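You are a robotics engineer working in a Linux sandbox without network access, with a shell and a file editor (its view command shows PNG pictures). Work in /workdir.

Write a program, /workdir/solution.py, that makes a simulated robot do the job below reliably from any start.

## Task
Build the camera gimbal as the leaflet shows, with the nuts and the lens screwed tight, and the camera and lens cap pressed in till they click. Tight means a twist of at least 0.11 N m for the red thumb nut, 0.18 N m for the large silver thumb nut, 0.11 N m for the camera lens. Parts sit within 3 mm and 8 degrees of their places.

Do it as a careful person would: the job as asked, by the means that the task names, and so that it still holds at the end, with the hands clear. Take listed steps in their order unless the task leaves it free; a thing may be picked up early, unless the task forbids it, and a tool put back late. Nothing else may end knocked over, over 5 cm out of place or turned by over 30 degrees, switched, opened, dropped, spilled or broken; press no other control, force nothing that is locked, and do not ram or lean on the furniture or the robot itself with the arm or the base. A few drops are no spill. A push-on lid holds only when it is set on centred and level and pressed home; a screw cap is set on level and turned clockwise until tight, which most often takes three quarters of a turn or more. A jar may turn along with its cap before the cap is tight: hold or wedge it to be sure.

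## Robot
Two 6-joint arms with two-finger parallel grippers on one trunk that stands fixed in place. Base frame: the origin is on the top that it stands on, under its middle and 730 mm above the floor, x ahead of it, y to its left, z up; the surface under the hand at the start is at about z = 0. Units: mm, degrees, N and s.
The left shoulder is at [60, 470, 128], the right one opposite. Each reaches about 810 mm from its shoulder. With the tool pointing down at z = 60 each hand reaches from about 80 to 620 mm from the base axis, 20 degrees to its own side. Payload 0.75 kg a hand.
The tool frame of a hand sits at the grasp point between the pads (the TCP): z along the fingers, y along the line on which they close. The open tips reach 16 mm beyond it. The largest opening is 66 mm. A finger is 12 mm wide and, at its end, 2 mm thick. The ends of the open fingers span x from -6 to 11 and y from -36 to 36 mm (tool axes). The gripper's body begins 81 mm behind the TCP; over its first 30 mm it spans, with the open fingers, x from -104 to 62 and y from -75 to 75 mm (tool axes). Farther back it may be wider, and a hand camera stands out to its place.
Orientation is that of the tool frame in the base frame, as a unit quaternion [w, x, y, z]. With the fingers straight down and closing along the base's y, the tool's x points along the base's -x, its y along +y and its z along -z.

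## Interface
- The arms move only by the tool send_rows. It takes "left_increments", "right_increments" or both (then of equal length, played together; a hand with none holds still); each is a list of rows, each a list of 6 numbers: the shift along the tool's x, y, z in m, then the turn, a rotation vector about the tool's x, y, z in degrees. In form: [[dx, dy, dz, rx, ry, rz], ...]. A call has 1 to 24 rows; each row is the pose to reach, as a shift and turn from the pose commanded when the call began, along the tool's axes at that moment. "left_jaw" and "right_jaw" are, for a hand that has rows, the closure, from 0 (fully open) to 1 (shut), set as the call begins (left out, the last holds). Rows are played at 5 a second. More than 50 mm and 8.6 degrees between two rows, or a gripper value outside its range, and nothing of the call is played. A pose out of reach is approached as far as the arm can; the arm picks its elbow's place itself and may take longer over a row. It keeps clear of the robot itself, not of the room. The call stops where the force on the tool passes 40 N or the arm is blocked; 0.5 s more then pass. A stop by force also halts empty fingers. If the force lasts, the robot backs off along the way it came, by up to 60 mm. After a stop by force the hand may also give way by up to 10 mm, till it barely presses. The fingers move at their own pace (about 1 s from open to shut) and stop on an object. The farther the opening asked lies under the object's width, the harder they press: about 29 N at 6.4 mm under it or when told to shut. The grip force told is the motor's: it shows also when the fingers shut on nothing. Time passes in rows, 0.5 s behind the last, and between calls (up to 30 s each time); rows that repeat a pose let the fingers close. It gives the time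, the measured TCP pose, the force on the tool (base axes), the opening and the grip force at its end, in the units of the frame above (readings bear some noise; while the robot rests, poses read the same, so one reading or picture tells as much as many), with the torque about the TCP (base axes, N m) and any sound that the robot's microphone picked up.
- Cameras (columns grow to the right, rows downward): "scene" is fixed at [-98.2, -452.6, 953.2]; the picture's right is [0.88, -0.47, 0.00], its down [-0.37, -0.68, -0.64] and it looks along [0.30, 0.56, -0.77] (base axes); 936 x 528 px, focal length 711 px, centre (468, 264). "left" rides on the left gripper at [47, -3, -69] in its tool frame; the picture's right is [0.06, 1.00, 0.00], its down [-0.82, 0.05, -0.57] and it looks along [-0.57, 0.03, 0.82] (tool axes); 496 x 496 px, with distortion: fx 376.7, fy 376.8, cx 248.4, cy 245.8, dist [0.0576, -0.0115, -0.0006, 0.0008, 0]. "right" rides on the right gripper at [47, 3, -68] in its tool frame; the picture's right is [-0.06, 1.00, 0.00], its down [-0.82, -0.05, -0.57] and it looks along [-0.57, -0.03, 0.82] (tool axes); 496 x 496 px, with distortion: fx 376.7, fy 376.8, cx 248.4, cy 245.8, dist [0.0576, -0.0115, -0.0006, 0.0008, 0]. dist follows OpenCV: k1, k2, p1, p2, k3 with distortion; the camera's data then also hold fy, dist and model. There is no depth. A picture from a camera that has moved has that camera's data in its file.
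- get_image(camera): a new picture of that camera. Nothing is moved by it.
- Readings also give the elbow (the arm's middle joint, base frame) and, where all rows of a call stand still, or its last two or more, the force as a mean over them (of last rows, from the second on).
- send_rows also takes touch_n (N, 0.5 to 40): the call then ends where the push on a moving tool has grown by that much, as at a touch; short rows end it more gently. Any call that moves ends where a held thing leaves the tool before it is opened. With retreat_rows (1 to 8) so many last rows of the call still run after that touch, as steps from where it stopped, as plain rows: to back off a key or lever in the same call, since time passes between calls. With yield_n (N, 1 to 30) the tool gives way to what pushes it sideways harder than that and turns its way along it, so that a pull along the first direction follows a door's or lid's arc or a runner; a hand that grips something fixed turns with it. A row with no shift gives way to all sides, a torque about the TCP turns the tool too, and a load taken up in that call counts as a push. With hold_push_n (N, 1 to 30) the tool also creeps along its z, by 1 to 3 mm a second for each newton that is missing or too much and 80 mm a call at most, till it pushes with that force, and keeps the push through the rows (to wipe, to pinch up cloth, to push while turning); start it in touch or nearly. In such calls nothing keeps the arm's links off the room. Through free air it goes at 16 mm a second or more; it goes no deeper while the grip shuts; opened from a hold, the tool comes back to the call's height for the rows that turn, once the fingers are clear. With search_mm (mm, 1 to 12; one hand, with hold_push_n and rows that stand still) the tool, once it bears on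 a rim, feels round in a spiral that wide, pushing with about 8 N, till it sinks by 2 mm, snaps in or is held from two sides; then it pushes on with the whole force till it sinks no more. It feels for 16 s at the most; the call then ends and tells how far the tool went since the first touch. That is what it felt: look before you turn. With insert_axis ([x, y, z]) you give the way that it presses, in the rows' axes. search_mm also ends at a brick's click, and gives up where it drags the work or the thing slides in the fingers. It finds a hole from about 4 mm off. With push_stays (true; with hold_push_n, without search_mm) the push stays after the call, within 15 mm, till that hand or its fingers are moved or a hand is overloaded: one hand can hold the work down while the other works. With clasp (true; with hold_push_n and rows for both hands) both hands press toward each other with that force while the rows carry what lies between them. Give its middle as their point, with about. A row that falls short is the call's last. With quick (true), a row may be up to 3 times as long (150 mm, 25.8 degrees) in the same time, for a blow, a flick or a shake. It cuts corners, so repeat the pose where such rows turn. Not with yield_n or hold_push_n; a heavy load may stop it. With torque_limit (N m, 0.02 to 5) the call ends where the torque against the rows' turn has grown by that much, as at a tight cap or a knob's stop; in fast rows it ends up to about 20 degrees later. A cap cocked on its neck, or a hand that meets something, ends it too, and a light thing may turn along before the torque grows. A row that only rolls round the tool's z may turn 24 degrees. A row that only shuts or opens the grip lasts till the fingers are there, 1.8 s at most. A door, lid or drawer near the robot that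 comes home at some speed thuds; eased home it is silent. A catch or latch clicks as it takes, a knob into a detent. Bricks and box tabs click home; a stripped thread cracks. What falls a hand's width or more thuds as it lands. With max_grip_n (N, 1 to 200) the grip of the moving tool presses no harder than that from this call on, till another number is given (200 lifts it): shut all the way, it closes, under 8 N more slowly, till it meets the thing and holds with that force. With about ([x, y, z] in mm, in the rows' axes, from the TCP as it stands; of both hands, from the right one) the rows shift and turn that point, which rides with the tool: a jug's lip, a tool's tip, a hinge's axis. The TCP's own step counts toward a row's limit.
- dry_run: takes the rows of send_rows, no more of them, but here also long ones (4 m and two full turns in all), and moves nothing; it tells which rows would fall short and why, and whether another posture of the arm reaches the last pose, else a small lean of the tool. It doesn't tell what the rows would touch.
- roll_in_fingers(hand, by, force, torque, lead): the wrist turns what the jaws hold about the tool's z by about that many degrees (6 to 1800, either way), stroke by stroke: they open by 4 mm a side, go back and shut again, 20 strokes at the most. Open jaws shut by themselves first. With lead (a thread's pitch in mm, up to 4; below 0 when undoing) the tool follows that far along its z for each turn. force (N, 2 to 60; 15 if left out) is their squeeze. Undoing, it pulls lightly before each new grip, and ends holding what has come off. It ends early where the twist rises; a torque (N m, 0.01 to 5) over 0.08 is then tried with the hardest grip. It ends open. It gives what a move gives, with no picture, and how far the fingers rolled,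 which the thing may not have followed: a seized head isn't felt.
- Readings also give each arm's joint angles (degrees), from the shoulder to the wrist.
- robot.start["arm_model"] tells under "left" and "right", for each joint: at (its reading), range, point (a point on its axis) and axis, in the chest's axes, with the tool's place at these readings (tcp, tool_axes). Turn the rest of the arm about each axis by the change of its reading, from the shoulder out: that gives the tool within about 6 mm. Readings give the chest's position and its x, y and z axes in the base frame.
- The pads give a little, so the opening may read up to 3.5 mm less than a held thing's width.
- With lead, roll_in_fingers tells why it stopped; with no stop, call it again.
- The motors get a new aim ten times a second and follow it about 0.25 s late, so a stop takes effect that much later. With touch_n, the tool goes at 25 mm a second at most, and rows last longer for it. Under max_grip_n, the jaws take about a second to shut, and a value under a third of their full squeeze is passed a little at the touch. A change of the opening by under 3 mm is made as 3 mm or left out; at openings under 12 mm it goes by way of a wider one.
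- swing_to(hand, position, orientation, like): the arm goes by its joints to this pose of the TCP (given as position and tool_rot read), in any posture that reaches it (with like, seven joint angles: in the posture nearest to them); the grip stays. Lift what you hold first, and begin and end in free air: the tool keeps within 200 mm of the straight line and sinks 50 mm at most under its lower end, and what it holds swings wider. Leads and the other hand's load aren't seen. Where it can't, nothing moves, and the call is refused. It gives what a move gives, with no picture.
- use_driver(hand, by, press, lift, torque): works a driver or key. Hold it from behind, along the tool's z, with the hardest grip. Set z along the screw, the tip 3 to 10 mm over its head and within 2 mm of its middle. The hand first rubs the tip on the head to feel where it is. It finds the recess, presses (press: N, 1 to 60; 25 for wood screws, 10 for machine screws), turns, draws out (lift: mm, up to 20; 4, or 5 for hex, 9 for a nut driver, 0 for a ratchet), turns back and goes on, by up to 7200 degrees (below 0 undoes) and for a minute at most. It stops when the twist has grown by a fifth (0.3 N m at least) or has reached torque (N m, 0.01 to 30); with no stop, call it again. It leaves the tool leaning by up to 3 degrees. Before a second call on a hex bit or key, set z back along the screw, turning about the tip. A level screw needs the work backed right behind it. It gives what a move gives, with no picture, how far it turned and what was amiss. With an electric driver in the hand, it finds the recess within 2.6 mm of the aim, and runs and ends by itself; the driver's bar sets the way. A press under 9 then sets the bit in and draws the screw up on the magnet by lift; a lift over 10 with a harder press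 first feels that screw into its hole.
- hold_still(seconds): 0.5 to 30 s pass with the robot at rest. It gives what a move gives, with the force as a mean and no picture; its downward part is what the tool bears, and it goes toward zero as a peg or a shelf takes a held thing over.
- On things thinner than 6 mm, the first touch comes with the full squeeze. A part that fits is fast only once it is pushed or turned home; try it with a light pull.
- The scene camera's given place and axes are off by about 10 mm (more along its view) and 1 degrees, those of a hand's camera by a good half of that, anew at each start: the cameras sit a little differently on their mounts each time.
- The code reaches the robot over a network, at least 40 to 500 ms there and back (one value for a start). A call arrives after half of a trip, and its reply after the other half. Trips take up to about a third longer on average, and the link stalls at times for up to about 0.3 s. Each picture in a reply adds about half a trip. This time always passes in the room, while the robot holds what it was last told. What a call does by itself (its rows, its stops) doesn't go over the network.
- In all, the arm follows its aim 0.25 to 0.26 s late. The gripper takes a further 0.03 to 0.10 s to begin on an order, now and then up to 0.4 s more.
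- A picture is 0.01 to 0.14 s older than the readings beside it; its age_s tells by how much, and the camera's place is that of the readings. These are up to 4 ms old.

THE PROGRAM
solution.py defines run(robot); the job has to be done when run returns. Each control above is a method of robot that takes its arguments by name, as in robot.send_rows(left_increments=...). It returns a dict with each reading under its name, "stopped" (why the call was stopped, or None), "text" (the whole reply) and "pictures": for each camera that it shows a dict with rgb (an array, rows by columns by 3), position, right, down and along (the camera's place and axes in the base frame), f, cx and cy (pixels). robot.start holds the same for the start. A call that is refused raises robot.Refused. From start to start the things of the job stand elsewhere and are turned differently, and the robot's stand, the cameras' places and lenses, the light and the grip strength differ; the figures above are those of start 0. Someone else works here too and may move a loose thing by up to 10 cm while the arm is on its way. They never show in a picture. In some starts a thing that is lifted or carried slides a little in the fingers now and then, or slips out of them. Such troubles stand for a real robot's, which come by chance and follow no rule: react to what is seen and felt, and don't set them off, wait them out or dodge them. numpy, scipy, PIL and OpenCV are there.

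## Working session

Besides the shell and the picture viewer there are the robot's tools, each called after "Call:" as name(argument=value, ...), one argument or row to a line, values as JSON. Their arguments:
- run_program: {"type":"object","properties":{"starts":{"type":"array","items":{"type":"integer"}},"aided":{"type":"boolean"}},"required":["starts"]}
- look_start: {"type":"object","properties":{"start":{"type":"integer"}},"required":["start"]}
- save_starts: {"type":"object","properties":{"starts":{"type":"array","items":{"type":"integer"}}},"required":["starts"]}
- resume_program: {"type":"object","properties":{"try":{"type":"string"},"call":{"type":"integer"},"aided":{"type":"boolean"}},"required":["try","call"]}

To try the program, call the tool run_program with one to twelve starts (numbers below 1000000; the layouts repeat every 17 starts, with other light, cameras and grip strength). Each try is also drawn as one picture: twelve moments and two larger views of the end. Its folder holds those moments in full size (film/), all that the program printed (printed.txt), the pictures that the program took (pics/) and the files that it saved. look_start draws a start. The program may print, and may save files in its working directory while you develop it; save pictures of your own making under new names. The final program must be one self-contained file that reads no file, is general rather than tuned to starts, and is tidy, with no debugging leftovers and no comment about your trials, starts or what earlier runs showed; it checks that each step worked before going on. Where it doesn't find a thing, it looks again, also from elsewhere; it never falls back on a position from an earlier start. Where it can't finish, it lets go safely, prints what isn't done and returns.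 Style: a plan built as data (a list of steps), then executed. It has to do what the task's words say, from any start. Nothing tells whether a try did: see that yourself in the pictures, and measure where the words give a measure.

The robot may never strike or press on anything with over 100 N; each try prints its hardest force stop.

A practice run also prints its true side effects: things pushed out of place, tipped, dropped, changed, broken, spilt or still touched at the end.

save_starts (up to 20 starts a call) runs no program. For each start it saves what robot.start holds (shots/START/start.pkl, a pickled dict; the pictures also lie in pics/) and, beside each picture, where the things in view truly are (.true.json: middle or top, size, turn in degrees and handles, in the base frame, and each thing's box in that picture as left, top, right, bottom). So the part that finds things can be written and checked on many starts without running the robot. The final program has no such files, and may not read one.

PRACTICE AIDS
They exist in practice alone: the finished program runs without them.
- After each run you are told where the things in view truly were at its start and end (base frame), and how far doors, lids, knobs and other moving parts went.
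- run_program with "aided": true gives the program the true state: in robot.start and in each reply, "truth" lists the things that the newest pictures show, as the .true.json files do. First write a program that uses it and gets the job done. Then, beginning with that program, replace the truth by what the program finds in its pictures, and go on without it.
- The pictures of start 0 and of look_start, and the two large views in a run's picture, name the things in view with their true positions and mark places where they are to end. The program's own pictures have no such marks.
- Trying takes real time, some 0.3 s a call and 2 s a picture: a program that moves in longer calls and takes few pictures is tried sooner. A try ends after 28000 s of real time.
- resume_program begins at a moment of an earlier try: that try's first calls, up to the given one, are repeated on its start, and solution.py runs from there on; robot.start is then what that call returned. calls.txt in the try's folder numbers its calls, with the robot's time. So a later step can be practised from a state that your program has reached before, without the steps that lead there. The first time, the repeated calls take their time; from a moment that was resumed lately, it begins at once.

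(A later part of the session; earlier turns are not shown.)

```bash
cd /workdir && sed -n 520,1000p solution.py
```

```text
        bulge = np.minimum(before[best] - 2 * at[best] + after[best], -1e-6)
        return steps[best[1]] + (0.25 * (before[best] - after[best]) / bulge).clip(-0.5, 0.5), at[best] * peaks[best]

    def outline(self, solids, blockers):
        """The edge samples of solids that this view can show, and their tangents."""
        chosen = [solid.outline(self.eye) for solid in solids]
        points = np.concatenate([solid.samples[c] for solid, c in zip(solids, chosen)])
        tangents = np.concatenate([solid.tangents[c] for solid, c in zip(solids, chosen)])
        owner = np.repeat(np.arange(len(solids)), [c.sum() for c in chosen])
        shown = self.lookup(self.valid, self.project(points))
        for index, solid in enumerate(solids + blockers):
            tested = shown & (owner != index)
            shown[tested] = ~solid.hides(points[tested], self.eye, -0.05 if index < len(solids) else 0.8)
        return points[shown], tangents[shown]


# ---------------------------------------------------------------- fitting shapes to pictures

Fit = namedtuple("Fit", "frame quality samples")
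FAIR_FIT, GOOD_FIT = 0.3, 0.5


def grid(*axes):
    """All steps over the given (span, pitch) of each of the six axes; 0 for an axis that stays."""
    values = [np.linspace(-axis[0], axis[0], 2 * math.ceil(axis[0] / axis[1]) + 1) if axis else [0] for axis in axes]
    return np.array(list(itertools.product(*values)))


def best_step(view, points, tangents, pivot, steps):
    """Of the steps about a pivot, the one that lays most edge samples on edges, as a motion."""
    few = slice(None, None, len(points) // 160 + 1)
    points, tangents = apply(inverse(pivot), points[few]), tangents[few] @ pivot[:3, :3]
    scores = []
    for some in np.array_split(steps, len(steps) // 500 + 1):
        turns = (pivot[:3, :3] @ Rotation.from_rotvec(some[:, 3:], degrees=True).as_matrix()).transpose(0, 2, 1)
        places = points @ turns + apply(pivot, some[:, :3])[:, None]
        scores.append(view.agreement(places, tangents @ turns).mean(axis=1))
    doubt = ((steps / np.maximum(abs(steps).max(axis=0), 1e-9))**2).sum(axis=1)
    return pivot @ nudge(steps[np.argmax(np.concatenate(scores) * (1 - 0.05 * doubt))]) @ inverse(pivot)


def align(view, outline_at, pivot, spread, steps=None):
    """The motion that lays an outline on the picture's edges.

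    outline_at gives the edge samples for a motion. spread is the motion's expected size along
    and about the pivot's axes, and steps are the motions to try first.
    """
    motion = np.eye(4)
    points, tangents = outline_at(motion)
    if steps is not None and len(points) >= 8:
        motion = best_step(view, points, tangents, pivot, steps)
    step, weights = difference(pivot, motion @ pivot), 1 / np.maximum(spread, 1e-3)**2
    for span in (5, 3, 2, 2):
        points, tangents = outline_at(motion)
        if len(points) < 8:
            return Fit(motion, 0.0, 0)
        pixels, normals = view.project(points), view.normals(points, tangents)
        offsets, strength = view.edges(pixels, normals, span)
        local = apply(inverse(motion @ pivot), points)
        nudged = np.array([view.project(apply(pivot @ nudge(step + 0.05 * unit), local)) for unit in np.eye(6)])
        slopes = ((nudged - pixels) * normals).sum(axis=2).T / 0.05
        change = np.zeros(6)
        for _ in range(5):
            trust = (strength > 0.8) * np.minimum(1, strength / 3) / (1 + ((offsets - slopes @ change) * 3 / span)**2)
            trusted = slopes.T * trust
            change = np.linalg.solve(trusted @ slopes + np.diag(weights), trusted @ offsets - weights * step)
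        step = step + change
        motion = pivot @ nudge(step) @ inverse(pivot)
    points, tangents = outline_at(motion)
    return Fit(motion, view.agreement(points, tangents).mean() if len(points) >= 8 else 0.0, len(points))


def fit(view, solids, frame, spread, steps=None, blockers=(), pivot=None, focus=None):
    """Where the picture shows solids that are expected at frame; only their edges inside focus count."""
    blockers = view.fingers() + list(blockers)

    def outline_at(motion):
        points, tangents = view.outline(moved(solids, motion @ frame), blockers)
        inside = slice(None) if focus is None else focus.moved(motion @ frame).distance(points) < 0
        return points[inside], tangents[inside]

    found = align(view, outline_at, frame if pivot is None else pivot, np.array(spread, float), steps)
    return found._replace(frame=found.frame @ frame)


# ---------------------------------------------------------------- the arms

LOWEST_JOINTS = np.array([-165, -60, 24, -60, 10, -165])
HIGHEST_JOINTS = np.array([165, 62, 160, 60, 118, 165])
FARTHEST_INWARD = 73.5
ELBOW_ROOM = 65.0  # how far the elbow may stick out sideways
ROW_UNITS = np.array([1e-3, 1e-3, 1e-3, 1, 1, 1])
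STIFFNESS = 4900.0  # N mm per degree, at shoulder and elbow
GENTLE = 16  # N, a touch that stands out from the joints' friction


class Setback(Exception):
    """Something did not go as it should; the step can be tried again."""


class Arm:
    """One arm: its readings, its calibration, and moves that allow for its soft, sticky joints.

    errors holds the joints' zero offsets, the shoulder's shift, the camera's shift and turn, and
    the shoulder's tilt.
    """

    def __init__(self, robot, side):
        start = robot.start
        self.robot, self.side, self.sign = robot, side, 1 if side == "left" else -1
        self.shoulder = np.array([60.0, 470.0 * self.sign, 0.0]) + start["chest position"]
        picture = start["pictures"][side]
        axes = np.array([picture["right"], picture["down"], picture["along"]]).T
        self.camera_turn = nearest_rotation(np.array(start["arm_model"][side]["tool_axes"]) @ axes)
        self.set_errors(np.zeros(17))
        self.mat = None
        self.held = self.hold = self.grip = self.source = None
        self.clicked = False
        self.read(start)
        self.aim, self.way, self.adrift = self.joints, np.zeros(6), True

    def read(self, reply):
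        w, x, y, z = reply[self.side + "_tool_rot"]
        told = pose(reply[self.side + "_position"], Rotation.from_quat([x, y, z, w]).as_matrix())
        self.joints, self.opening = joints_for(told, self.shoulder), reply[self.side + "_width"]
        self.push = reply.get(self.side + "_mean force", reply[self.side + "_force"])[2]
        self.twist, self.posture = reply[self.side + "_moment"][2], list(reply[self.side + "_joint angles"])
        self.clicked |= any(sound in str(reply.get("heard")) for sound in ("snap", "click"))
        return reply

    def set_errors(self, errors):
        self.errors = errors.copy()
        self.stand = pose(self.shoulder + errors[6:9], turn((*errors[15:], 0)))
        self.mount = pose(np.array([47, -3 * self.sign, -68.5]) + errors[9:12], self.camera_turn @ turn(errors[12:15]))

    def tool_at(self, joints):
        return self.stand @ forward(joints + self.errors[:6], 0)

    @property
    def tool(self):
        return self.tool_at(self.joints)

    def joints_to(self, tool):
        return joints_for(inverse(self.stand) @ tool, 0) - self.errors[:6]

    def allows(self, joints, slack=0):
        """Whether the joints are well within their ranges, with the elbow in and the hand off its own stand."""
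        elbow = rot_z(joints[0]) @ rot_y(joints[1]) @ [0, 0, UPPER_ARM[2]]
        tips, housing = distances(apply(forward(joints, 0), [(0, 0, 0), (0, 0, -150)]), 0)
        return (np.all((joints > LOWEST_JOINTS - slack) & (joints < HIGHEST_JOINTS + slack))
                and -self.sign * joints[0] < FARTHEST_INWARD + slack / 2
                and (joints[1] > 0 or self.sign * elbow[1] < ELBOW_ROOM + 2 * slack)
                and min(tips + 18, housing) > 150 + min(32, 0.6 * abs(joints[5])) - slack)

    def can_follow(self, path):
        """Asks the robot whether it could take its joints along a path."""
        origin = forward(self.aim, self.shoulder)
        steps = [difference(origin, forward(joints + self.lead(joints), self.shoulder)) for joints in path]
        rows = (np.array(list(unwound(steps))) * ROW_UNITS)[::-(len(path) // 24 + 1)][::-1]
        try:
            return "fall short" not in self.robot.dry_run(**{self.side + "_increments": rows.tolist()})["text"]
        except self.robot.Refused:
            return False

    def imagine(self, tool, part, hold, grip):
        """The arm as it would be at a pose, holding a part."""
        other = copy.copy(self)
        other.joints, other.opening = self.joints_to(tool), grip.width
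        other.held, other.hold, other.grip = part, hold, grip
        return other

    def bearing(self, point):
        """Distance and direction of a point from the shoulder, seen from above."""
        x, y = np.asarray(point)[:2] - self.shoulder[:2]
        return math.hypot(x, y), math.degrees(math.atan2(y, x))

    def look(self):
        return View(self, self.robot.get_image(camera=self.side)["pictures"][self.side])

    def lead(self, joints):
        """How far the aim must lie beyond the joints, against gravity and against friction."""
        reach = self.bearing(forward(joints, self.shoulder)[:3, 3])[0]
        sag = np.array([0, 0.05 - 0.003 * reach, -0.3, 0, 0, 0])
        return sag + self.way * [0.12, 0.45 + 0.0012 * reach, 0.35, 0.17, 0.22, 0.12]

    def send(self, rows, opening=None, **options):
        """One call of rows (mm and degrees, along the commanded tool's axes)."""
        options[self.side + "_increments"] = (np.array(rows, float) * ROW_UNITS).tolist()
        if opening is not None:
            options[self.side + "_jaw"] = float(np.clip(1 - opening / FULL_OPENING, 0, 1))
        reply = self.read(self.robot.send_rows(**options))
        if "out of reach" in reply["text"]:
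            reply["stopped"] = "out of reach"
        if reply["stopped"]:
            self.aim, self.way, self.adrift = self.joints, np.zeros(6), True
        else:
            self.aim = joints_for(forward(self.aim, self.shoulder) @ nudge(np.array(rows[-1], float)), self.shoulder)
        return reply

    def follow(self, path, **options):
        """Takes the joints along a path; tells why it was stopped, if it was."""
        self.rebase()
        aims, last, last_aim = [], self.joints, self.aim
        for joints in path:
            self.way = np.where(abs(joints - last) > 0.03, np.sign(joints - last), self.way)
            aim = joints + self.lead(joints)
            step = difference(forward(last_aim, self.shoulder), forward(aim, self.shoulder))
            count = int(max(np.linalg.norm(step[:3]) / 45, np.linalg.norm(step[3:]) / 8)) + 1
            aims += list(np.linspace(last_aim, aim, count + 1)[1:])
            last, last_aim = joints, aim
        aims.append(last_aim)
        for first in range(0, len(aims), 24):
            reply = self.aim_at(aims[first:first + 24], **options)
            if reply["stopped"]:
                return reply["stopped"]
        return None

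    def line_to(self, tool, pace=12.0):
        """The joints' path on which the tool goes straight to a pose."""
        start = self.tool
        step = difference(start, tool)
        count = int(max(np.linalg.norm(step[:3]) / pace, np.linalg.norm(step[3:]) / 6)) + 1
        return [self.joints_to(start @ nudge(step * k / count)) for k in range(1, count + 1)]

    def slide(self, tool, pace=12.0, **options):
        return self.follow(self.line_to(tool, pace), **options)

    def settle(self, tool, point=TIPS, within=0.45):
        """Corrects the joints until, left to rest, they put a point of the tool where that pose has it."""
        self.rebase()
        goal, trim = self.joints_to(tool), np.zeros(6)
        for attempt in range(20):
            target = self.joints + self.correction(goal, point)
            self.way = np.where(abs(target - self.joints) > 0.03, np.sign(target - self.joints), 0)
            beyond = target + self.lead(target) + trim * abs(self.way)
            self.way = np.zeros(6)
            stopped = self.aim_at([beyond] * 3 + [target + self.lead(target)] * 2)["stopped"]
            trim = (trim + 0.4 * (target - self.joints)).clip(-1.5, 1.5)
            miss = apply(self.tool, point) - apply(tool, point)
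            tilt = np.linalg.norm(difference(self.tool, tool)[3:])
            if stopped or max(np.hypot(*miss[:2]) / within, abs(miss[2]), tilt / 0.8) < 1 + attempt / 12:
                return

    def correction(self, goal, point):
        """Far joints go to the goal; waist and elbow, the finest, make up for those that are near enough."""
        change = np.where(abs(goal - self.joints) > [0, 0.14, 0, 0.4, 0.4, 0.4], goal - self.joints, 0)
        change[[0, 2]] = 0
        place = apply(self.tool_at(self.joints + change), point)[:2]
        levers = [apply(self.tool_at(self.joints + change + unit), point)[:2] for unit in np.eye(6)[[0, 2]]] - place
        needed = np.linalg.lstsq(levers.T, apply(self.tool_at(goal), point)[:2] - place, rcond=None)[0]
        change[[0, 2]] = np.where(abs(needed) * np.linalg.norm(levers, axis=1) > 0.25, needed, 0)
        return change

    def lever(self, joints):
        """How far the tool sinks for a radian of the shoulder and of the elbow."""
        sunk = [self.tool_at(joints)[2, 3] - self.tool_at(joints + 0.1 * unit)[2, 3] for unit in np.eye(6)[1:3]]
        return np.array([0, *sunk, 0, 0, 0]) / math.radians(0.1)

    def shoulder_step(self, joints, depth):
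        return np.array([0, math.degrees(depth / self.lever(joints)[1]), 0, 0, 0, 0])

    def aim_at(self, aims, **options):
        origin = forward(self.aim, self.shoulder)
        return self.send([difference(origin, forward(aim, self.shoulder)) for aim in aims], **options)

    def dip(self, depth):
        """Lowers the tool by the shoulder alone, while the other joints rest; gives how far it went."""
        before, self.way = self.tool[2, 3], np.array([0, 1, 0, 0, 0, 0])
        edge = self.joints + self.lead(self.joints)
        self.aim_at(edge + np.outer([0, 0.33, 0.67, 1, 1], self.shoulder_step(self.joints, depth)))
        return before - self.tool[2, 3]

    def bear_down(self, force):
        """Presses straight down with about that force, or sinks some millimetres where nothing resists."""
        self.way = np.array([0, 1, 0, 0, 0, 0])
        beyond = np.outer([0.33, 0.67, 1, 1, 1], force * self.lever(self.joints) / STIFFNESS)
        return self.aim_at(self.joints + self.lead(self.joints) + beyond)

    def set_jaws(self, opening, force=FULL_SQUEEZE):
        return self.send([np.zeros(6)] * 2, opening, max_grip_n=force)

    def feel_down(self, force):
        """Sinks until something bears that force, beyond the joints' friction; tells whether anything did."""
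        needed = max(4.5, 0.8 * force)
        for _ in range(12):
            before = self.tool[2, 3]
            self.bear_down(force)
            if before - self.tool[2, 3] < 0.4:
                if self.push > needed:
                    return True
                force += 2.5
        return False

    def relax(self):
        """Stops pushing and twisting."""
        self.way = np.zeros(6)
        self.aim_at([self.joints + self.lead(self.joints)] * 2)

    def wiggle(self, radius=0.8):
        """Stirs the wrist in a small spiral."""
        turns = np.arange(1, 23) / 22
        circle = radius * np.minimum(1, 0.35 + turns) * np.exp(6j * np.pi * turns)
        self.aim_at([self.aim + [0, 0, 0, c.real, c.imag, 0] for c in circle] + [self.aim] * 2)

    def spin(self, roll, pace=23, wait=0, **options):
        """Turns the last joint alone, after some rows of waiting."""
        rolls = np.linspace(self.aim[5], roll, int(abs(roll - self.aim[5]) / pace) + 2)
        return self.aim_at([[*self.aim[:5], angle] for angle in [*[rolls[0]] * wait, *rolls[1:], roll]], **options)

    def rebase(self):
        """Makes the aim known again, as a stop leaves it only roughly so."""
        if self.adrift:
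            aim = self.joints + self.lead(self.joints)
            told = forward(aim, self.shoulder)
            x, y, z, w = Rotation.from_matrix(told[:3, :3]).as_quat().tolist()
            with contextlib.suppress(self.robot.Refused):
                reply = self.robot.swing_to(hand=self.side, position=told[:3, 3].tolist(), orientation=[w, x, y, z],
                                            like=self.posture)
                self.aim, self.adrift = aim, bool(self.read(reply)["stopped"])


# ---------------------------------------------------------------- keeping clear of things

CELL = 6.0
CELLS = np.array([[(x, y, 0) for y in np.arange(-690, 690, CELL)] for x in np.arange(0, 750, CELL)])
POLE = lathe([(58, 0), (58, 60), (42, 120), (42, 420)], facets=16)


def cell_of(points):
    index = np.round((np.asarray(points)[..., :2] - CELLS[0, 0, :2]) / CELL).astype(int)
    return tuple(np.moveaxis(index.clip(0, np.array(CELLS.shape[:2]) - 1), -1, 0))


def footprint(part):
    """The cells under a part."""
    corners = np.array(cell_of(apply(part.frame, part.kind.hull.corners))[::-1], np.int32).T
    return cv2.fillConvexPoly(np.zeros(CELLS.shape[:2], np.uint8), cv2.convexHull(corners), 1) > 0


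class Bench:
    """What stands on the table: the parts that are found, the kinds of those that aren't, and other things."""

    def __init__(self, robot):
        self.builder = Arm(robot, "left")
        self.arms = self.builder, Arm(robot, "right")
        self.gimbal, self.stack, self.last_seen, self.strays = None, {}, {}, []
        self.setbacks, self.dice = 0, np.random.default_rng(1)
        self.parts, self.missing = [], [kind for kind, count in KIT.items() for _ in range(count)]
        self.open_mat = np.zeros(CELLS.shape[:2], bool)
        self.clutter = np.zeros((0, 3))

    def add(self, part):
        self.missing.remove(part.kind.upright)
        self.parts.append(part)
        if part.kind.upright.grips is BASE.grips:  # the mounting plate, with whatever is built on it
            self.gimbal = part
        self.clutter = self.clutter[~grown(footprint(part), 3)[cell_of(self.clutter)]]

    def lose(self, part):
        if part in self.parts:
            self.parts.remove(part)
            self.missing.append(part.kind.upright)
            self.strays.append(part.kind.upright)
            self.last_seen[part.kind.upright] = part.middle

    def ranked(self, options, cost):
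        """The options whose cost is finite, cheapest first; setbacks stir the order, so that no mistake repeats."""
        costs = np.array([cost(option) for option in options]) + self.dice.normal(0, 1.5 * self.setbacks, len(options))
        return [options[index] for index in np.argsort(costs) if costs[index] < math.inf]

    def enter(self, name, part):
        """Notes a part as fitted to the gimbal, in the gimbal's frame; or, with None, that it is not."""
        self.stack = {key: value for key, value in {**self.stack, name: part}.items() if value}
        solids = [solid for fitted in self.stack.values() for solid in fitted.solids()]
        self.gimbal.kind = Kind("gimbal", None, 360, BASE.grips, BASE.solids + solids)

    def chart(self, views):
        """Maps where the mat is free and what else stands on it."""
        levels = np.arange(0, 300, 12.0)
        voxels = CELLS[:, :, None] + levels[:, None] * [0, 0, 1]
        carved, taken = np.zeros(voxels.shape[:3], bool), np.zeros_like(self.open_mat)
        known = [solid for part in self.parts for solid in part.solids()]
        for view in views:
            pixels, free = view.project(voxels), view.free(known)
            near = np.linalg.norm(CELLS - view.eye, axis=2) < 2.3 * view.eye[2]
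            carved |= view.lookup(free & ~grown(~view.bare, 1), pixels) & (voxels[..., 2] < view.eye[2] - 20)
            taken |= view.lookup(free & ~view.bare, pixels[:, :, 0]) & near
        under_parts = np.any([grown(footprint(part), 3) for part in self.parts], axis=0)
        under_robot = np.any([np.linalg.norm((CELLS - centre)[..., :2], axis=2) < radius
                              for centre, radius in [(0, 80)] + [(arm.shoulder, 135) for arm in self.arms]], axis=0)
        taken &= ~(carved[..., 0] | under_parts | under_robot) & (CELLS[..., 0] > 70)
        self.open_mat = (carved[..., 0] | under_parts) & ~under_robot
        # Space that is only seen against other things can't be carved. So shallow things count as low,
        # deep ones as no steeper than a leaning board, and what lies beside the mat as a wall.
        deep, run = binary_opening(taken, np.ones((22, 1))), np.zeros(taken.shape)
        for row in range(1, len(run)):
            run[row] = (run[row - 1] + CELL) * deep[row]
        filled = taken[..., None] & ~carved & (levels < np.where(deep, 25 + 2.1 * run, 75)[..., None])
        filled[:, self.open_mat.sum(axis=0) < 12] = True
        filled[(self.open_mat.sum(axis=1) < 12) & (CELLS[:, 0, 0] > 300)] = True
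        self.clutter = voxels[filled & ~binary_erosion(filled, border_value=1)]

    def room(self, *ignored):
        """For each cell, how far the mat round it is free."""
        free = self.open_mat.copy()
        for part in self.parts:
            free &= part in ignored or ~footprint(part)
        return CELL * distance_transform_edt(free)

    def obstacles(self, *ignored):
        return np.concatenate([apply(part.frame, part.kind.cloud) for part in self.parts if part not in ignored]
                              + [POLE.samples[::2], self.clutter])

    def neighbours(self, part):
        """The solids of the other parts that may hide some of this one."""
        return [solid for other in self.parts if other not in [part] + [arm.held for arm in self.arms]
                and np.linalg.norm(other.middle - part.middle) < other.kind.radius + part.kind.radius + 50
                for solid in other.solids()]


def clearance(tool, body, obstacles):
    """The least distance between a body that rides on the tool and the things round it."""
    near = apply(inverse(tool), obstacles[(abs(obstacles - tool[:3, 3]) < 230).all(axis=1)])
    return min(solid.distance(near).min(initial=99) for solid in body)


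def body_of(arm, opening=None):
    load = [arm.held.kind.hull.moved(arm.hold)] if arm.held else []
    return fingers(arm.opening if opening is None else opening) + HOUSING + load


def joint_path(stops):
    """Joint angles in short steps through the stops."""
    path = []
    for start, end in zip(stops, stops[1:]):
        count = int((abs(end - start) / [4, 4, 5, 7, 7, 7.5]).max()) + 1
        path += list(np.linspace(start, end, count + 1)[1:]) if abs(end - start).max() > 0.01 else []
    return path or [stops[-1]]


def ways(bench, arm, tool):
    """The paths to a pose that keep clear of everything, the most direct first."""
    body, obstacles = body_of(arm), bench.obstacles(arm.held)
    corners = np.concatenate([solid.corners for solid in body])
    ends = arm.tool, tool
    gaps = [clearance(end, body, obstacles) - 2 for end in ends]
    bottoms = [apply(end, corners)[:, 2].min() for end in ends]

    def passable(joints):
        here = arm.tool_at(joints)
        needed = min(20, *[gap + 0.1 * distances(here[:3, 3], end[:3, 3]) for gap, end in zip(gaps, ends)])
        off_the_table = apply(here, corners)[:, 2].min() > min(25, *bottoms) - 3
        return off_the_table and arm.allows(joints, 4) and clearance(here, body, obstacles) >= needed

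    blind = (bench.missing or not arm.held) and distances(ends[0][:3, 3], ends[1][:3, 3]) > 60
    lowest = max(kind.height for kind in [YOKE, *bench.missing]) + 8 if blind else 25
    levels = [lowest] + [level for level in (45, 70, 100, 130, 160, 190) if level > max(lowest, min(bottoms))]
    for detour, level, reach in itertools.product(range(3), levels, (600, 520, 450)):
        tops = []
        for end, bottom in zip(ends, bottoms):
            distance, direction = arm.bearing(wrist_of(end))
            shift = rot_z(direction) @ [np.clip(distance, 215, reach) - distance, 0, max(0, level - bottom)]
            tops.append(arm.joints_to(pose(shift) @ end))
        in_the_open = [np.r_[-arm.sign * np.clip(-arm.sign * top[0], 25, 55), top[1:]] for top in tops]
        between = ([], in_the_open, [arm.joints_to(station(arm, *PARK))])[detour]
        path = joint_path([arm.joints, tops[0], *between, tops[1], arm.joints_to(tool)])
        if all(map(passable, path[1:])):
            yield path


def route(bench, arm, tool, then=()):
    """A way to a pose from which the arm can go on to further poses, or None."""
    for path in itertools.islice(ways(bench, arm, tool), 0, 7, 3):
        if arm.can_follow(path + [arm.joints_to(further) for further in then]):
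            return path
    return None


def travel(bench, arm, tool, **options):
    path = route(bench, arm, tool)
    if path is None:
```

```bash
cd /workdir && sed -n 1000,1480p solution.py
```

```text
    if path is None:
        raise Setback(f"no free way for the {arm.side} hand")
    stopped = arm.follow(path, **options)
    if stopped:
        raise Setback(f"the {arm.side} hand was stopped on its way: {stopped}")


# ---------------------------------------------------------------- finding the parts

# The hand's distance, inward direction and height from the shoulder's foot; its roll, lean and bank.
SURVEY = [(290, 2, 210, 0, -12, 0), (190, 5, 210, 0, -30, 0), (330, 28, 210, 0, -12, 0),
          (200, 35, 210, 0, -15, 0), (230, 65, 210, 0, -12, 0), (390, 48, 210, 0, -12, 0),
          (350, 68, 210, 0, -12, 0), (490, 68, 190, -100, 0, -15), (470, 60, 200, -40, 0, 0),
          (460, 56, 200, 70, 0, 0), (430, 55, 200, 150, 15, 0), (390, 40, 190, 90, 0, 15),
          (340, 55, 130, 20, -15, -15), (330, 45, 130, -60, 10, 15), (380, 30, 190, -90, 0, -15),
          (380, 40, 200, -150, 20, 0), (320, 15, 130, -30, 10, 0)]
PARK = (290, 0, 210, 0, 0, 0)


def station(arm, distance, inward, height, roll, lean, bank):
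    heading = rot_z(-arm.sign * inward)
    rotation = heading @ turn((arm.sign * bank, 0, 0)) @ rot_y(-lean) @ tool_rotation(arm.sign * roll)
    return pose(arm.shoulder * [1, 1, 0] + heading @ [distance, 0, height], rotation)


def park(bench, arm):
    rest = station(arm, *PARK)
    if np.linalg.norm((arm.tool - rest)[:3, 3]) > 30:
        travel(bench, arm, rest)


def make_way_for(bench, arm):
    for other in bench.arms:
        if other is not arm:
            park(bench, other)


def tour(arm):
    """Pictures from all the stations, which lie high over everything."""
    views = []
    for place in [*SURVEY, PARK]:
        if not arm.follow(joint_path([arm.joints, arm.joints_to(station(arm, *place))]), opening=FULL_OPENING):
            arm.send([np.zeros(6)] * 2)
            views.append(arm.look())
    arm.mat = mat_colour([view.rgb for view in views])
    return views


def find_fingers(views):
    """Points on the open fingers' edges and their pixels, from the median of an arm's pictures."""
    view = copy.copy(views[0])
    view.rgb = np.median([other.rgb for other in views], axis=0).astype(np.uint8)
    view.forget()
    edges = np.concatenate([(FINGER_EDGES + [0, FULL_OPENING / 2, 0]) * [1, side, 1] for side in BOTH])
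    lines = [np.linspace(a, b, 14)[1:-1] for a, b in edges]
    local = np.concatenate(lines)
    points = apply(view.tool, local)
    tangents = np.concatenate([np.gradient(line, axis=0) for line in lines]) @ view.tool[:3, :3].T
    found = align(view, lambda motion: (apply(motion, points), tangents @ motion[:3, :3].T), view.camera,
                  np.array([8, 8, 15, 0.6, 0.6, 0.6]), grid((16, 0.7), (16, 0.7), (36, 1.5), 0, 0, 0))
    pixels = view.project(apply(found.frame, points))
    shift = (inverse(found.frame @ view.tool) @ view.camera - view.arm.mount)[:3, 3]
    view.arm.set_errors(view.arm.errors + np.r_[np.zeros(9), shift, np.zeros(5)])
    shown = view.lookup(view.valid, pixels)
    return local[shown], pixels[shown]


Sighting = namedtuple("Sighting", "kind frame quality view")
OTHER_COLOUR = 1.5


def blobs(view, free):
    """The patches that aren't mat, with their holes filled."""
    mask = cv2.morphologyEx((free & ~view.bare).astype(np.uint8), cv2.MORPH_OPEN, np.ones((3, 3), np.uint8))
    for contour in cv2.findContours(mask, cv2.RETR_EXTERNAL, cv2.CHAIN_APPROX_SIMPLE)[0]:
        if cv2.contourArea(contour) > 90:
            yield cv2.drawContours(np.zeros_like(mask), [contour], 0, 1, -1).astype(bool)


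def centroid(mask):
    moments = cv2.moments(mask.astype(np.uint8))
    return np.array([moments["m10"], moments["m01"]]) / max(moments["m00"], 1)


def off_colour(view, kind, mask):
    """How far the things in a mask are from a kind's colour, which gloss may pale; up to 1 is a match."""
    tints = view.tints[mask & ~view.bare]
    if kind.tint is None or not len(tints):
        return 0.0
    shades = np.linspace(kind.tint, (0.28, 0.12, kind.tint[2]), 5)[:3]
    return np.linalg.norm((tints.mean(axis=0) - shades) / [0.25, 0.2, 1.4], axis=1).min()


def strangeness(view, part, free):
    return off_colour(view, part.kind, view.silhouette(part.kind.face, part.frame) & free)


def overlay(view, kind, blob, free):
    """The standing pose in which a part covers a blob best, and how well."""
    level = np.concatenate([solid.samples[:, 2] for solid in kind.face]).mean() * 0.6
    middle = view.on_level(centroid(blob), level)
    distance = np.linalg.norm(middle - view.eye)
    rated = [(0, None)]
    if distance < 480 and 0.2 < blob.sum() / (np.pi * (kind.radius * view.focal[0] / distance)**2) < 3.2:
        for yaw in np.arange(0, kind.period or 1, 12):
            frame = pose(middle * [1, 1, 0], rot_z(yaw))
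            for _ in range(2):
                shown = view.silhouette(kind.face, frame) & free
                frame = pose(middle - view.on_level(centroid(shown), level)) @ frame if shown.any() else frame
            shown = view.silhouette(kind.face, frame) & free
            rated.append((np.count_nonzero(shown & blob) / np.count_nonzero(shown | blob), frame))
    return max(rated, key=lambda entry: entry[0])


def cover(view, part, free):
    """How much of a part's place a view shows, and how much of that is taken by something."""
    if not view.lookup(view.valid, view.project(part.middle)):
        return 0.0, 0.0
    whole = view.silhouette(part.kind.face, part.frame)
    shown = whole & free
    return shown.sum() / max(whole.sum(), 1), (shown & ~view.bare).sum() / max(shown.sum(), 1)


def stands_out(view, part, free):
    """Whether a part is well in view, fills its outline and has mat round it."""
    shown, taken = cover(view, part, free)
    whole = view.silhouette(part.kind.solids, part.frame)
    rim = grown(whole, 5) & ~grown(whole, 3) & free
    inside = view.lookup(view.valid, view.project(apply(part.frame, part.kind.cloud))).mean()
    return min(shown, inside) > 0.7 and taken > 0.65 and rim.sum() > 20 and view.bare[rim].mean() > 0.7


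def guesses(view, kind, frame):
    """The poses that a part may have if it seems to stand at frame."""
    if not kind.askew:
        return [frame @ pose(rotation=rot_z(yaw)) for yaw in range(0, kind.period or 1, 180)]
    rotations = [turn(tilt * rot_z(side)[0]) @ frame[:3, :3] for tilt in (7, 14, 21) for side in range(0, 360, 30)]
    pixel = view.project(frame[:3, 3])
    return [pose(view.on_level(pixel, -(kind.hull.corners @ rotation[2]).min()), rotation) for rotation in rotations]


def freedom(kind, shift, swing, rise=0.0):
    """How far a part may be off its supposed pose, along and about its axes."""
    loose = 4 * kind.askew
    return shift, shift, max(rise, loose), loose, loose, swing * (kind.period > 0)


def sightings(view, kinds, unsure=0.0, blockers=(), within=True):
    """The parts of these kinds that a view shows within a mask; unsure is the doubt in its height."""
    found, free = [], view.free(blockers) & within
    for blob in blobs(view, free):
        rivals = []
        for kind in kinds:
            strange = off_colour(view, kind, blob)
            overlap, frame = overlay(view, kind, blob, free) if strange < 1 else (0, None)
            if overlap > 0.6:
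                pitch, turned = np.linalg.norm(frame[:3, 3] - view.eye) / 150, kind.period > 0
                steps = grid((3 * pitch, pitch), (3 * pitch, pitch), 0, 0, 0, (9, 1.5) if turned else 0)
                best = max((fit(view, kind.solids, guess, freedom(kind, 20, 20, unsure), steps, blockers)
                            for guess in guesses(view, kind, frame)), key=lambda each: each.quality)
                if best.quality > FAIR_FIT + 0.05 + 0.1 * kind.askew and stands_out(view, Part(kind, best.frame), free):
                    merit = best.quality / kind.clarity * overlap * (1 - 0.3 * strange)
                    rivals.append(Sighting(kind, best.frame, merit, view))
        found += sorted(rivals, key=lambda sighting: sighting.quality)[-1:]
    view.forget()
    return found


def sightings_on_deck(bench, view, kinds):
    """The parts of these kinds that have fallen onto the gimbal's upper plate."""
    deck = [solid for solid in bench.gimbal.solids() if solid.flat][-1]
    level = deck.corners[:, 2].max()
    blockers = [solid for part in bench.parts for solid in part.solids() if not (solid.flat and part is bench.gimbal)]
    shown = view.silhouette([deck]) & view.free(blockers)
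    if shown.sum() < 3000:
        return []
    contrast, above = view.tints - np.median(view.tints[shown], axis=0), copy.copy(view)
    above.bare = view.bare | ((abs(contrast[..., :2]) < 0.3).all(axis=2) & (contrast[..., 2] < 0.45))
    above.locate(level)
    return [sighting._replace(frame=raised(sighting.frame, level), view=view)
            for sighting in sightings(above, kinds, blockers=moved(blockers, pose((0, 0, -level))))
            if deck.distance(sighting.frame[None, :3, 3] + [0, 0, level - 1])[0] < 0]


def is_gone(view, part, free):
    shown, taken = cover(view, part, free)
    return shown > 0.6 and taken < 0.3


def take_stock(bench, views, seen):
    """Enters the best attested of the sighted parts, as far as they are missing."""
    frees, rated = [view.free() for view in views], []
    for sighting in seen:
        mates = [other for other in seen if other.kind is sighting.kind
                 and np.linalg.norm((other.frame - sighting.frame)[:3, 3]) < 10]
        nearness = [other.quality / np.linalg.norm(other.frame[:3, 3] - other.view.eye) for other in mates]
        if mates[np.argmax(nearness)] is sighting:
            part = Part(sighting.kind, sighting.frame)
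            denials = sum(is_gone(view, part, free) for view, free in zip(views, frees))
            rated.append((sum(other.quality for other in mates) - denials, part))
    for support, part in sorted(rated, key=lambda entry: -entry[0]):
        if support > 0 and part.kind.upright in bench.missing and not any(map(part.overlaps, bench.parts)):
            bench.add(part)


ERROR_SIZES = np.array([1.3, 0.5, 0.5, 3, 3, 3, 8, 5, 3, 10, 8, 12, 0.6, 0.6, 0.6, 0.3, 0.3])


def calibrate(arms, views, seen, fingertips, tolerances, touches=()):
    """Finds the errors with which all sightings of a round part fall on one place.

    Sightings of a kind count as the same part while they are about a tolerance apart. touches
    are arms with joint angles at which their fingertips lay on the table.
    """
    seen = [sighting for sighting in seen if not sighting.kind.period]
    pixels = [s.view.project(Part(s.kind, s.frame).middle) for s in seen]
    pairs = np.array([(i, j) for (i, a), (j, b) in itertools.combinations(enumerate(seen), 2)
                      if a.kind is b.kind and a.view is not b.view]).reshape(-1, 2).T
    firsts = [next(view for view in views if view.arm is arm) for arm in arms]

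    def measure(errors):
        for arm, own in zip(arms, errors.reshape(len(arms), -1)):
            arm.set_errors(own)
        for view in views:
            view.locate()
        places = np.array([s.view.on_level(pixel, s.kind.height / 2) for s, pixel in zip(seen, pixels)])
        tips = np.concatenate([view.project(apply(view.tool, local)) - shown
                               for view, (local, shown) in zip(firsts, fingertips)])
        heights = [4 * apply(arm.tool_at(joints), TIPS)[2] for arm, joints in touches]
        return places, np.r_[(places[pairs[0]] - places[pairs[1]])[:, :2].ravel(), tips.ravel() / 2, heights]

    errors, prior = np.concatenate([arm.errors for arm in arms]), 1 / np.tile(ERROR_SIZES, len(arms))**2
    for tolerance in tolerances:
        places, misses = measure(errors)
        slopes = np.array([measure(errors + 0.01 * unit)[1] - misses for unit in np.eye(len(errors))]) / 0.01
        rays = places - [s.view.eye for s in seen]
        blur = ((rays**2).sum(axis=1) / rays[:, 2] / 1200)**2
        doubt = blur[pairs[0]] + blur[pairs[1]] + tolerance**2 / 4
        weights = np.exp(-(misses[:2 * len(doubt)].reshape(-1, 2)**2).sum(axis=1) / (10 * doubt))
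        partners = np.bincount(pairs.ravel(), np.tile(weights, 2), len(seen)) + 1
        weights = np.repeat(4 * weights / (partners[pairs[0]] + partners[pairs[1]]) / doubt, 2)
        weighted = slopes * np.r_[weights, np.full(len(misses) - len(weights), 5.0)]
        errors = errors - np.linalg.solve(weighted @ slopes.T + np.diag(prior), weighted @ misses + prior * errors)
    measure(errors)


def touch_table(bench, arm):
    """Joint angles at which the fingertips lie on the table, at free spots all over the arm's reach."""
    spots, touches = CELLS[bench.room() > 40], []
    for distance, inward in ((220, 35), (350, 25), (500, 25), (510, 60), (350, 60)):
        spot = spots[np.linalg.norm(spots - station(arm, distance, inward, 0, 0, 0, 0)[:3, 3], axis=1).argmin()]
        tool = pose(spot + [0, 0, TIPS[2]], tool_rotation(arm.bearing(spot)[1]))
        roomy = clearance(tool, fingers(6) + HOUSING, bench.obstacles()) > 12
        if roomy and route(bench, arm, raised(tool, 50), [tool]):
            travel(bench, arm, raised(tool, 50), opening=6)
            if not arm.slide(raised(tool, 5), pace=8, touch_n=GENTLE) and arm.feel_down(7):
                touches.append((arm, arm.joints))
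            arm.slide(raised(tool, 50))
    heights = [apply(arm.tool_at(joints), TIPS)[2] for _, joints in touches]
    return [touch for touch, height in zip(touches, heights) if abs(height - np.median([0, *heights])) < 2]


def survey(bench):
    """Calibrates the arms on the parts themselves and on the table, finds the parts and maps the rest."""
    for arm in bench.arms:
        arm.follow(joint_path([arm.joints, arm.joints_to(station(arm, *PARK))]))
    tours = [tour(arm) for arm in bench.arms]
    views, fingertips = sum(tours, []), [find_fingers(own) for own in tours]
    for view in views:
        view.locate()
    seen = [sighting for view in views for sighting in sightings(view, (BLUE, WHITE, RED, MOTOR, CAP), unsure=10)]
    calibrate(bench.arms, views, seen, fingertips, np.geomspace(30, 1, 14))
    seen = [sighting for view in views for sighting in sightings(view, KIT)]
    take_stock(bench, views, seen)
    bench.chart(views)
    calibrate(bench.arms, views, seen, fingertips, (2, 1, 1), touch_table(bench, bench.builder))
    bench.strays += bench.missing
    round_up(bench)


def take_in(bench, view):
    """Brings the bench up to date with a picture: what has gone, what has been moved and what turns up."""
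    free = view.free()
    for part in [part for part in bench.parts if is_gone(view, part, free)]:
        bench.lose(part)
    wanted = {posture for kind in bench.missing for posture in kind.postures}
    known = [solid for part in bench.parts for solid in part.solids()]
    seen = sightings(view, wanted | {part.kind for part in bench.parts}, blockers=known)
    for sighting, part in itertools.product(seen, list(bench.parts)):
        place = sighting.frame[:3, 3]
        if (part.kind is sighting.kind and part.kind not in wanted and bench.open_mat[cell_of(place)]
                and distances(part.middle, place) < 120 and cover(view, part, free)[0] < 0.6):
            bench.lose(part)
    # A part that has come to lie against some fixed thing shows its shape only over the open mat.
    ground = view.on_level(np.indices(view.size).T, 0)
    seen += sightings(view, wanted, blockers=known, within=bench.room(*bench.parts)[cell_of(ground)] > CELL)
    if bench.gimbal in bench.parts:
        seen += sightings_on_deck(bench, view, wanted)
    take_stock(bench, [view], seen)


def look_round(bench, arms, near):
    """Takes in pictures of the table, first near a point and then farther afield; pauses after each."""
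    places = [(arm, station(arm, distance, inward, 200, roll, lean, 0)) for arm in arms
              for distance, lean in ((200, -20), (330, -10), (470, 0))
              for inward in (5, 26, 47, 68) for roll in (0, 90, -90)]
    for arm, tool in bench.ranked(places, lambda place: distances(apply(place[1], (-50, 0, 200)), near) / 12):
        make_way_for(bench, arm)
        if arm.allows(arm.joints_to(tool)) and route(bench, arm, tool):
            travel(bench, arm, tool, opening=FULL_OPENING)
            take_in(bench, arm.look())
            yield


def search(bench, kind):
    """Looks for a missing part, starting where it was last seen; tells whether it was found."""
    near, wanted = bench.last_seen.get(kind, CELLS.mean(axis=(0, 1))), bench.missing.count(kind)
    return any(bench.missing.count(kind) < wanted for _ in look_round(bench, bench.arms, near))


def round_up(bench):
    """Looks for the parts that have just gone missing, so that nothing gets put down on them."""
    while bench.strays:
        kind = bench.strays.pop()
        if kind in bench.missing:
            search(bench, kind)


# ---------------------------------------------------------------- picking up and putting down

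Grasp = namedtuple("Grasp", "grip yaw lean")
LEANS = (0, 15, -15, 30, -25, 42)
BEST_REACH = 340
LIFT = 30


def grasp_pose(frame, grasp):
    """The tool pose of a grasp on a part at frame. A round part lies near the wrist's roll axis."""
    rotation = tool_rotation(grasp.yaw, grasp.lean)
    tips = TIPS * [0.25 if grasp.grip.yaws is None else 1, 1, 1]
    shift = rot_z(grasp.yaw) @ [grasp.lean / 20, 0, abs(grasp.lean) / 12]
    return frame @ pose(grasp.grip.tips - rotation @ tips + shift, rotation)


def jaw_room(grip):
    return min(FULL_OPENING, grip.width + 18)


def approach_height(kind, grip):
    return max(kind.height - grip.tips[2] + 22, 40)


def backed(tool, distance):
    return tool @ pose((0, 0, -distance))


def awkwardness(arm, tool, rise, opening, obstacles):
    """How ill a pose suits, with the way to it along the fingers: inf where it can't be used."""
    tools = tool, backed(tool, rise)
    if not all(arm.allows(arm.joints_to(each)) for each in tools):
        return math.inf
    gap = min(clearance(each, fingers(opening) + HOUSING, obstacles) for each in tools)
    effort = abs(arm.joints_to(tool)[5]) / 30 + arm.bearing(tool[:3, 3])[0] / 50
    return effort - min(gap, 12) if gap > 3 else math.inf


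def grasp_options(arm, frame, grips, lean):
    heading = arm.bearing(frame[:3, 3])[1] - yaw_of(frame)
    return [Grasp(grip, yaw, lean) for grip in grips for yaw in grip.yaws or heading + np.arange(-150, 151, 15)]


def grasp_cost(arm, part, grasp, obstacles):
    rise = approach_height(part.kind, grasp.grip)
    return awkwardness(arm, grasp_pose(part.frame, grasp), rise, jaw_room(grasp.grip), obstacles)


def grasps(bench, arm, part, grips, lean):
    """The best few grasps that the arm has a way to."""
    options, obstacles = grasp_options(arm, part.frame, grips, lean), bench.obstacles(part)
    for grasp in bench.ranked(options, lambda each: grasp_cost(arm, part, each, obstacles))[:5]:
        tool = grasp_pose(part.frame, grasp)
        make_way_for(bench, arm)
        if route(bench, arm, backed(tool, approach_height(part.kind, grasp.grip)), [tool]):
            yield grasp


def can_be_righted(bench, part, obstacles):
    return part.kind is part.kind.upright or any(
        grasp_cost(arm, part, grasp, obstacles) < math.inf for arm in bench.arms
        for grasp in grasp_options(arm, part.frame, part.kind.grips, -TURNING_LEAN))


def spot(bench, view, part, doubt=8, swing=8, about=(0, 0)):
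    """Updates where a standing part is from a close view, or takes it off the bench if it isn't there.

    It may have shifted by doubt, and turned by swing about a point of its own.
    """
    pitch, turned = np.linalg.norm(part.middle - view.eye) / 125, part.kind.period > 0
    blockers, found = bench.neighbours(part) + view.load, Fit(part.frame, 0.0, 0)
    for wider, coarser in ((1, 1), (2.5, 1.5)):
        if found.quality < GOOD_FIT:
            shifts, turns = (doubt * wider, pitch * coarser), (max(swing, 6 * wider), 1.5 * coarser)
            other = fit(view, part.kind.solids, part.frame, freedom(part.kind, doubt, swing),
                        grid(shifts, shifts, 0, 0, 0, turns if turned else 0), blockers, part.frame @ pose((*about, 0)))
            found = other if other.samples > 20 and other.quality > found.quality + 0.05 else found
    least = FAIR_FIT if part.kind.radius > 15 else 0.45 * part.kind.clarity
    shown, free = Part(part.kind, found.frame), view.free(blockers)
    if found.quality < least or is_gone(view, shown, free) or strangeness(view, shown, free) > OTHER_COLOUR:
        bench.lose(part)
        raise Setback(f"the {part.kind.name} is not where it was")
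    part.frame = found.frame if part.kind.askew else standing(found.frame, part.frame[2, 3])
    if part.kind.twin and part.kind.upright in bench.last_seen:
        check_way_up(view, part, blockers)


def check_way_up(view, part, blockers):
    """Swaps the ends of a part that may have fallen, if a close view has more evidence for that."""
    rated = []
    for kind, frame in ((part.kind, part.frame), (part.kind.twin, part.frame @ pose(rotation=rot_z(180)))):
        found = fit(view, kind.solids, frame, freedom(kind, 2, 2), blockers=blockers)
        strange = strangeness(view, Part(kind, found.frame), view.free(blockers))
        rated.append(max(found.quality - FAIR_FIT, 0) * found.samples / (1 + strange**2 / 2))
    if rated[1] > 1.1 * rated[0]:
        part.kind, part.frame = kind, standing(found.frame, part.frame[2, 3])
        raise Setback(f"the {kind.name} lies the other way round")


def check_hold(bench, view):
    """Updates how the held part sits in the fingers, unless it looks far more like one that has slid."""
    arm, part = view.arm, view.arm.held
    expected, pivot, turned = view.tool @ arm.hold, view.tool @ pose(TIPS), part.kind.period > 0
    found = fit(view, part.kind.solids, expected, (1, 0.4, 0.02, 0.05, 0.05, turned), pivot=pivot)
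    slid = fit(view, part.kind.solids, expected, (4, 0.5, 4, 2, 10, 3 * turned),
               grid((6, 1), 0, (6, 2), 0, (18, 6), 0), pivot=pivot)
    share = (0.83 if part.kind.radius < 12 else 0.66) * 0.9**bench.setbacks
    if found.quality < max(0.22, share * slid.quality):
        raise Setback(f"the {part.kind.name} has shifted in the fingers")
    arm.hold, part.frame = inverse(view.tool) @ found.frame, found.frame


def grips_well(arm, grip):
    return grip.width - min(4.5, 0.6 * grip.width) < arm.opening < grip.width + 2.5


def squeeze(arm, grip):
    arm.set_jaws(0, grip.force)
    return grips_well(arm, grip)


def pick_up(bench, arm, part, grasp):
    rise, expected = approach_height(part.kind, grasp.grip), part.middle
    travel(bench, arm, backed(grasp_pose(part.frame, grasp), rise), opening=jaw_room(grasp.grip))
    spot(bench, arm.look(), part)
    if distances(part.middle, expected) > 8:
        raise Setback(f"the {part.kind.name} has been moved")
    tool = grasp_pose(part.frame, grasp)
    blocked = arm.slide(backed(tool, 1), pace=7, touch_n=GENTLE)
    if not blocked:
        arm.settle(tool, within=0.8)
    if blocked or not squeeze(arm, grasp.grip):
        bench.lose(part)
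        raise Setback(f"the fingers missed the {part.kind.name}")
    hold = inverse(arm.tool) @ part.frame
    arm.held, arm.hold = part, pose((0, -apply(hold, grasp.grip.tips)[1], 0)) @ hold
    arm.grip, arm.source, arm.clicked = grasp.grip, part.frame, False
    if arm.slide(raised(arm.tool, LIFT)) or not grips_well(arm, grasp.grip):
        raise Setback(f"the {part.kind.name} could not be lifted")


def let_go(arm, rise):
    """Opens the fingers and draws the hand back."""
    part, arm.held = arm.held, None
    part.frame = arm.tool @ arm.hold
    arm.set_jaws(min(FULL_OPENING, max(arm.opening, arm.grip.width) + 11))
    arm.slide(backed(arm.tool, rise), pace=9)


def put_down(bench, arm, frames):
    """Puts the held part down at the first of the frames that the arm has a way to."""
    part = arm.held
    tool = next((tool for tool in (frame @ inverse(arm.hold) for frame in frames)
```

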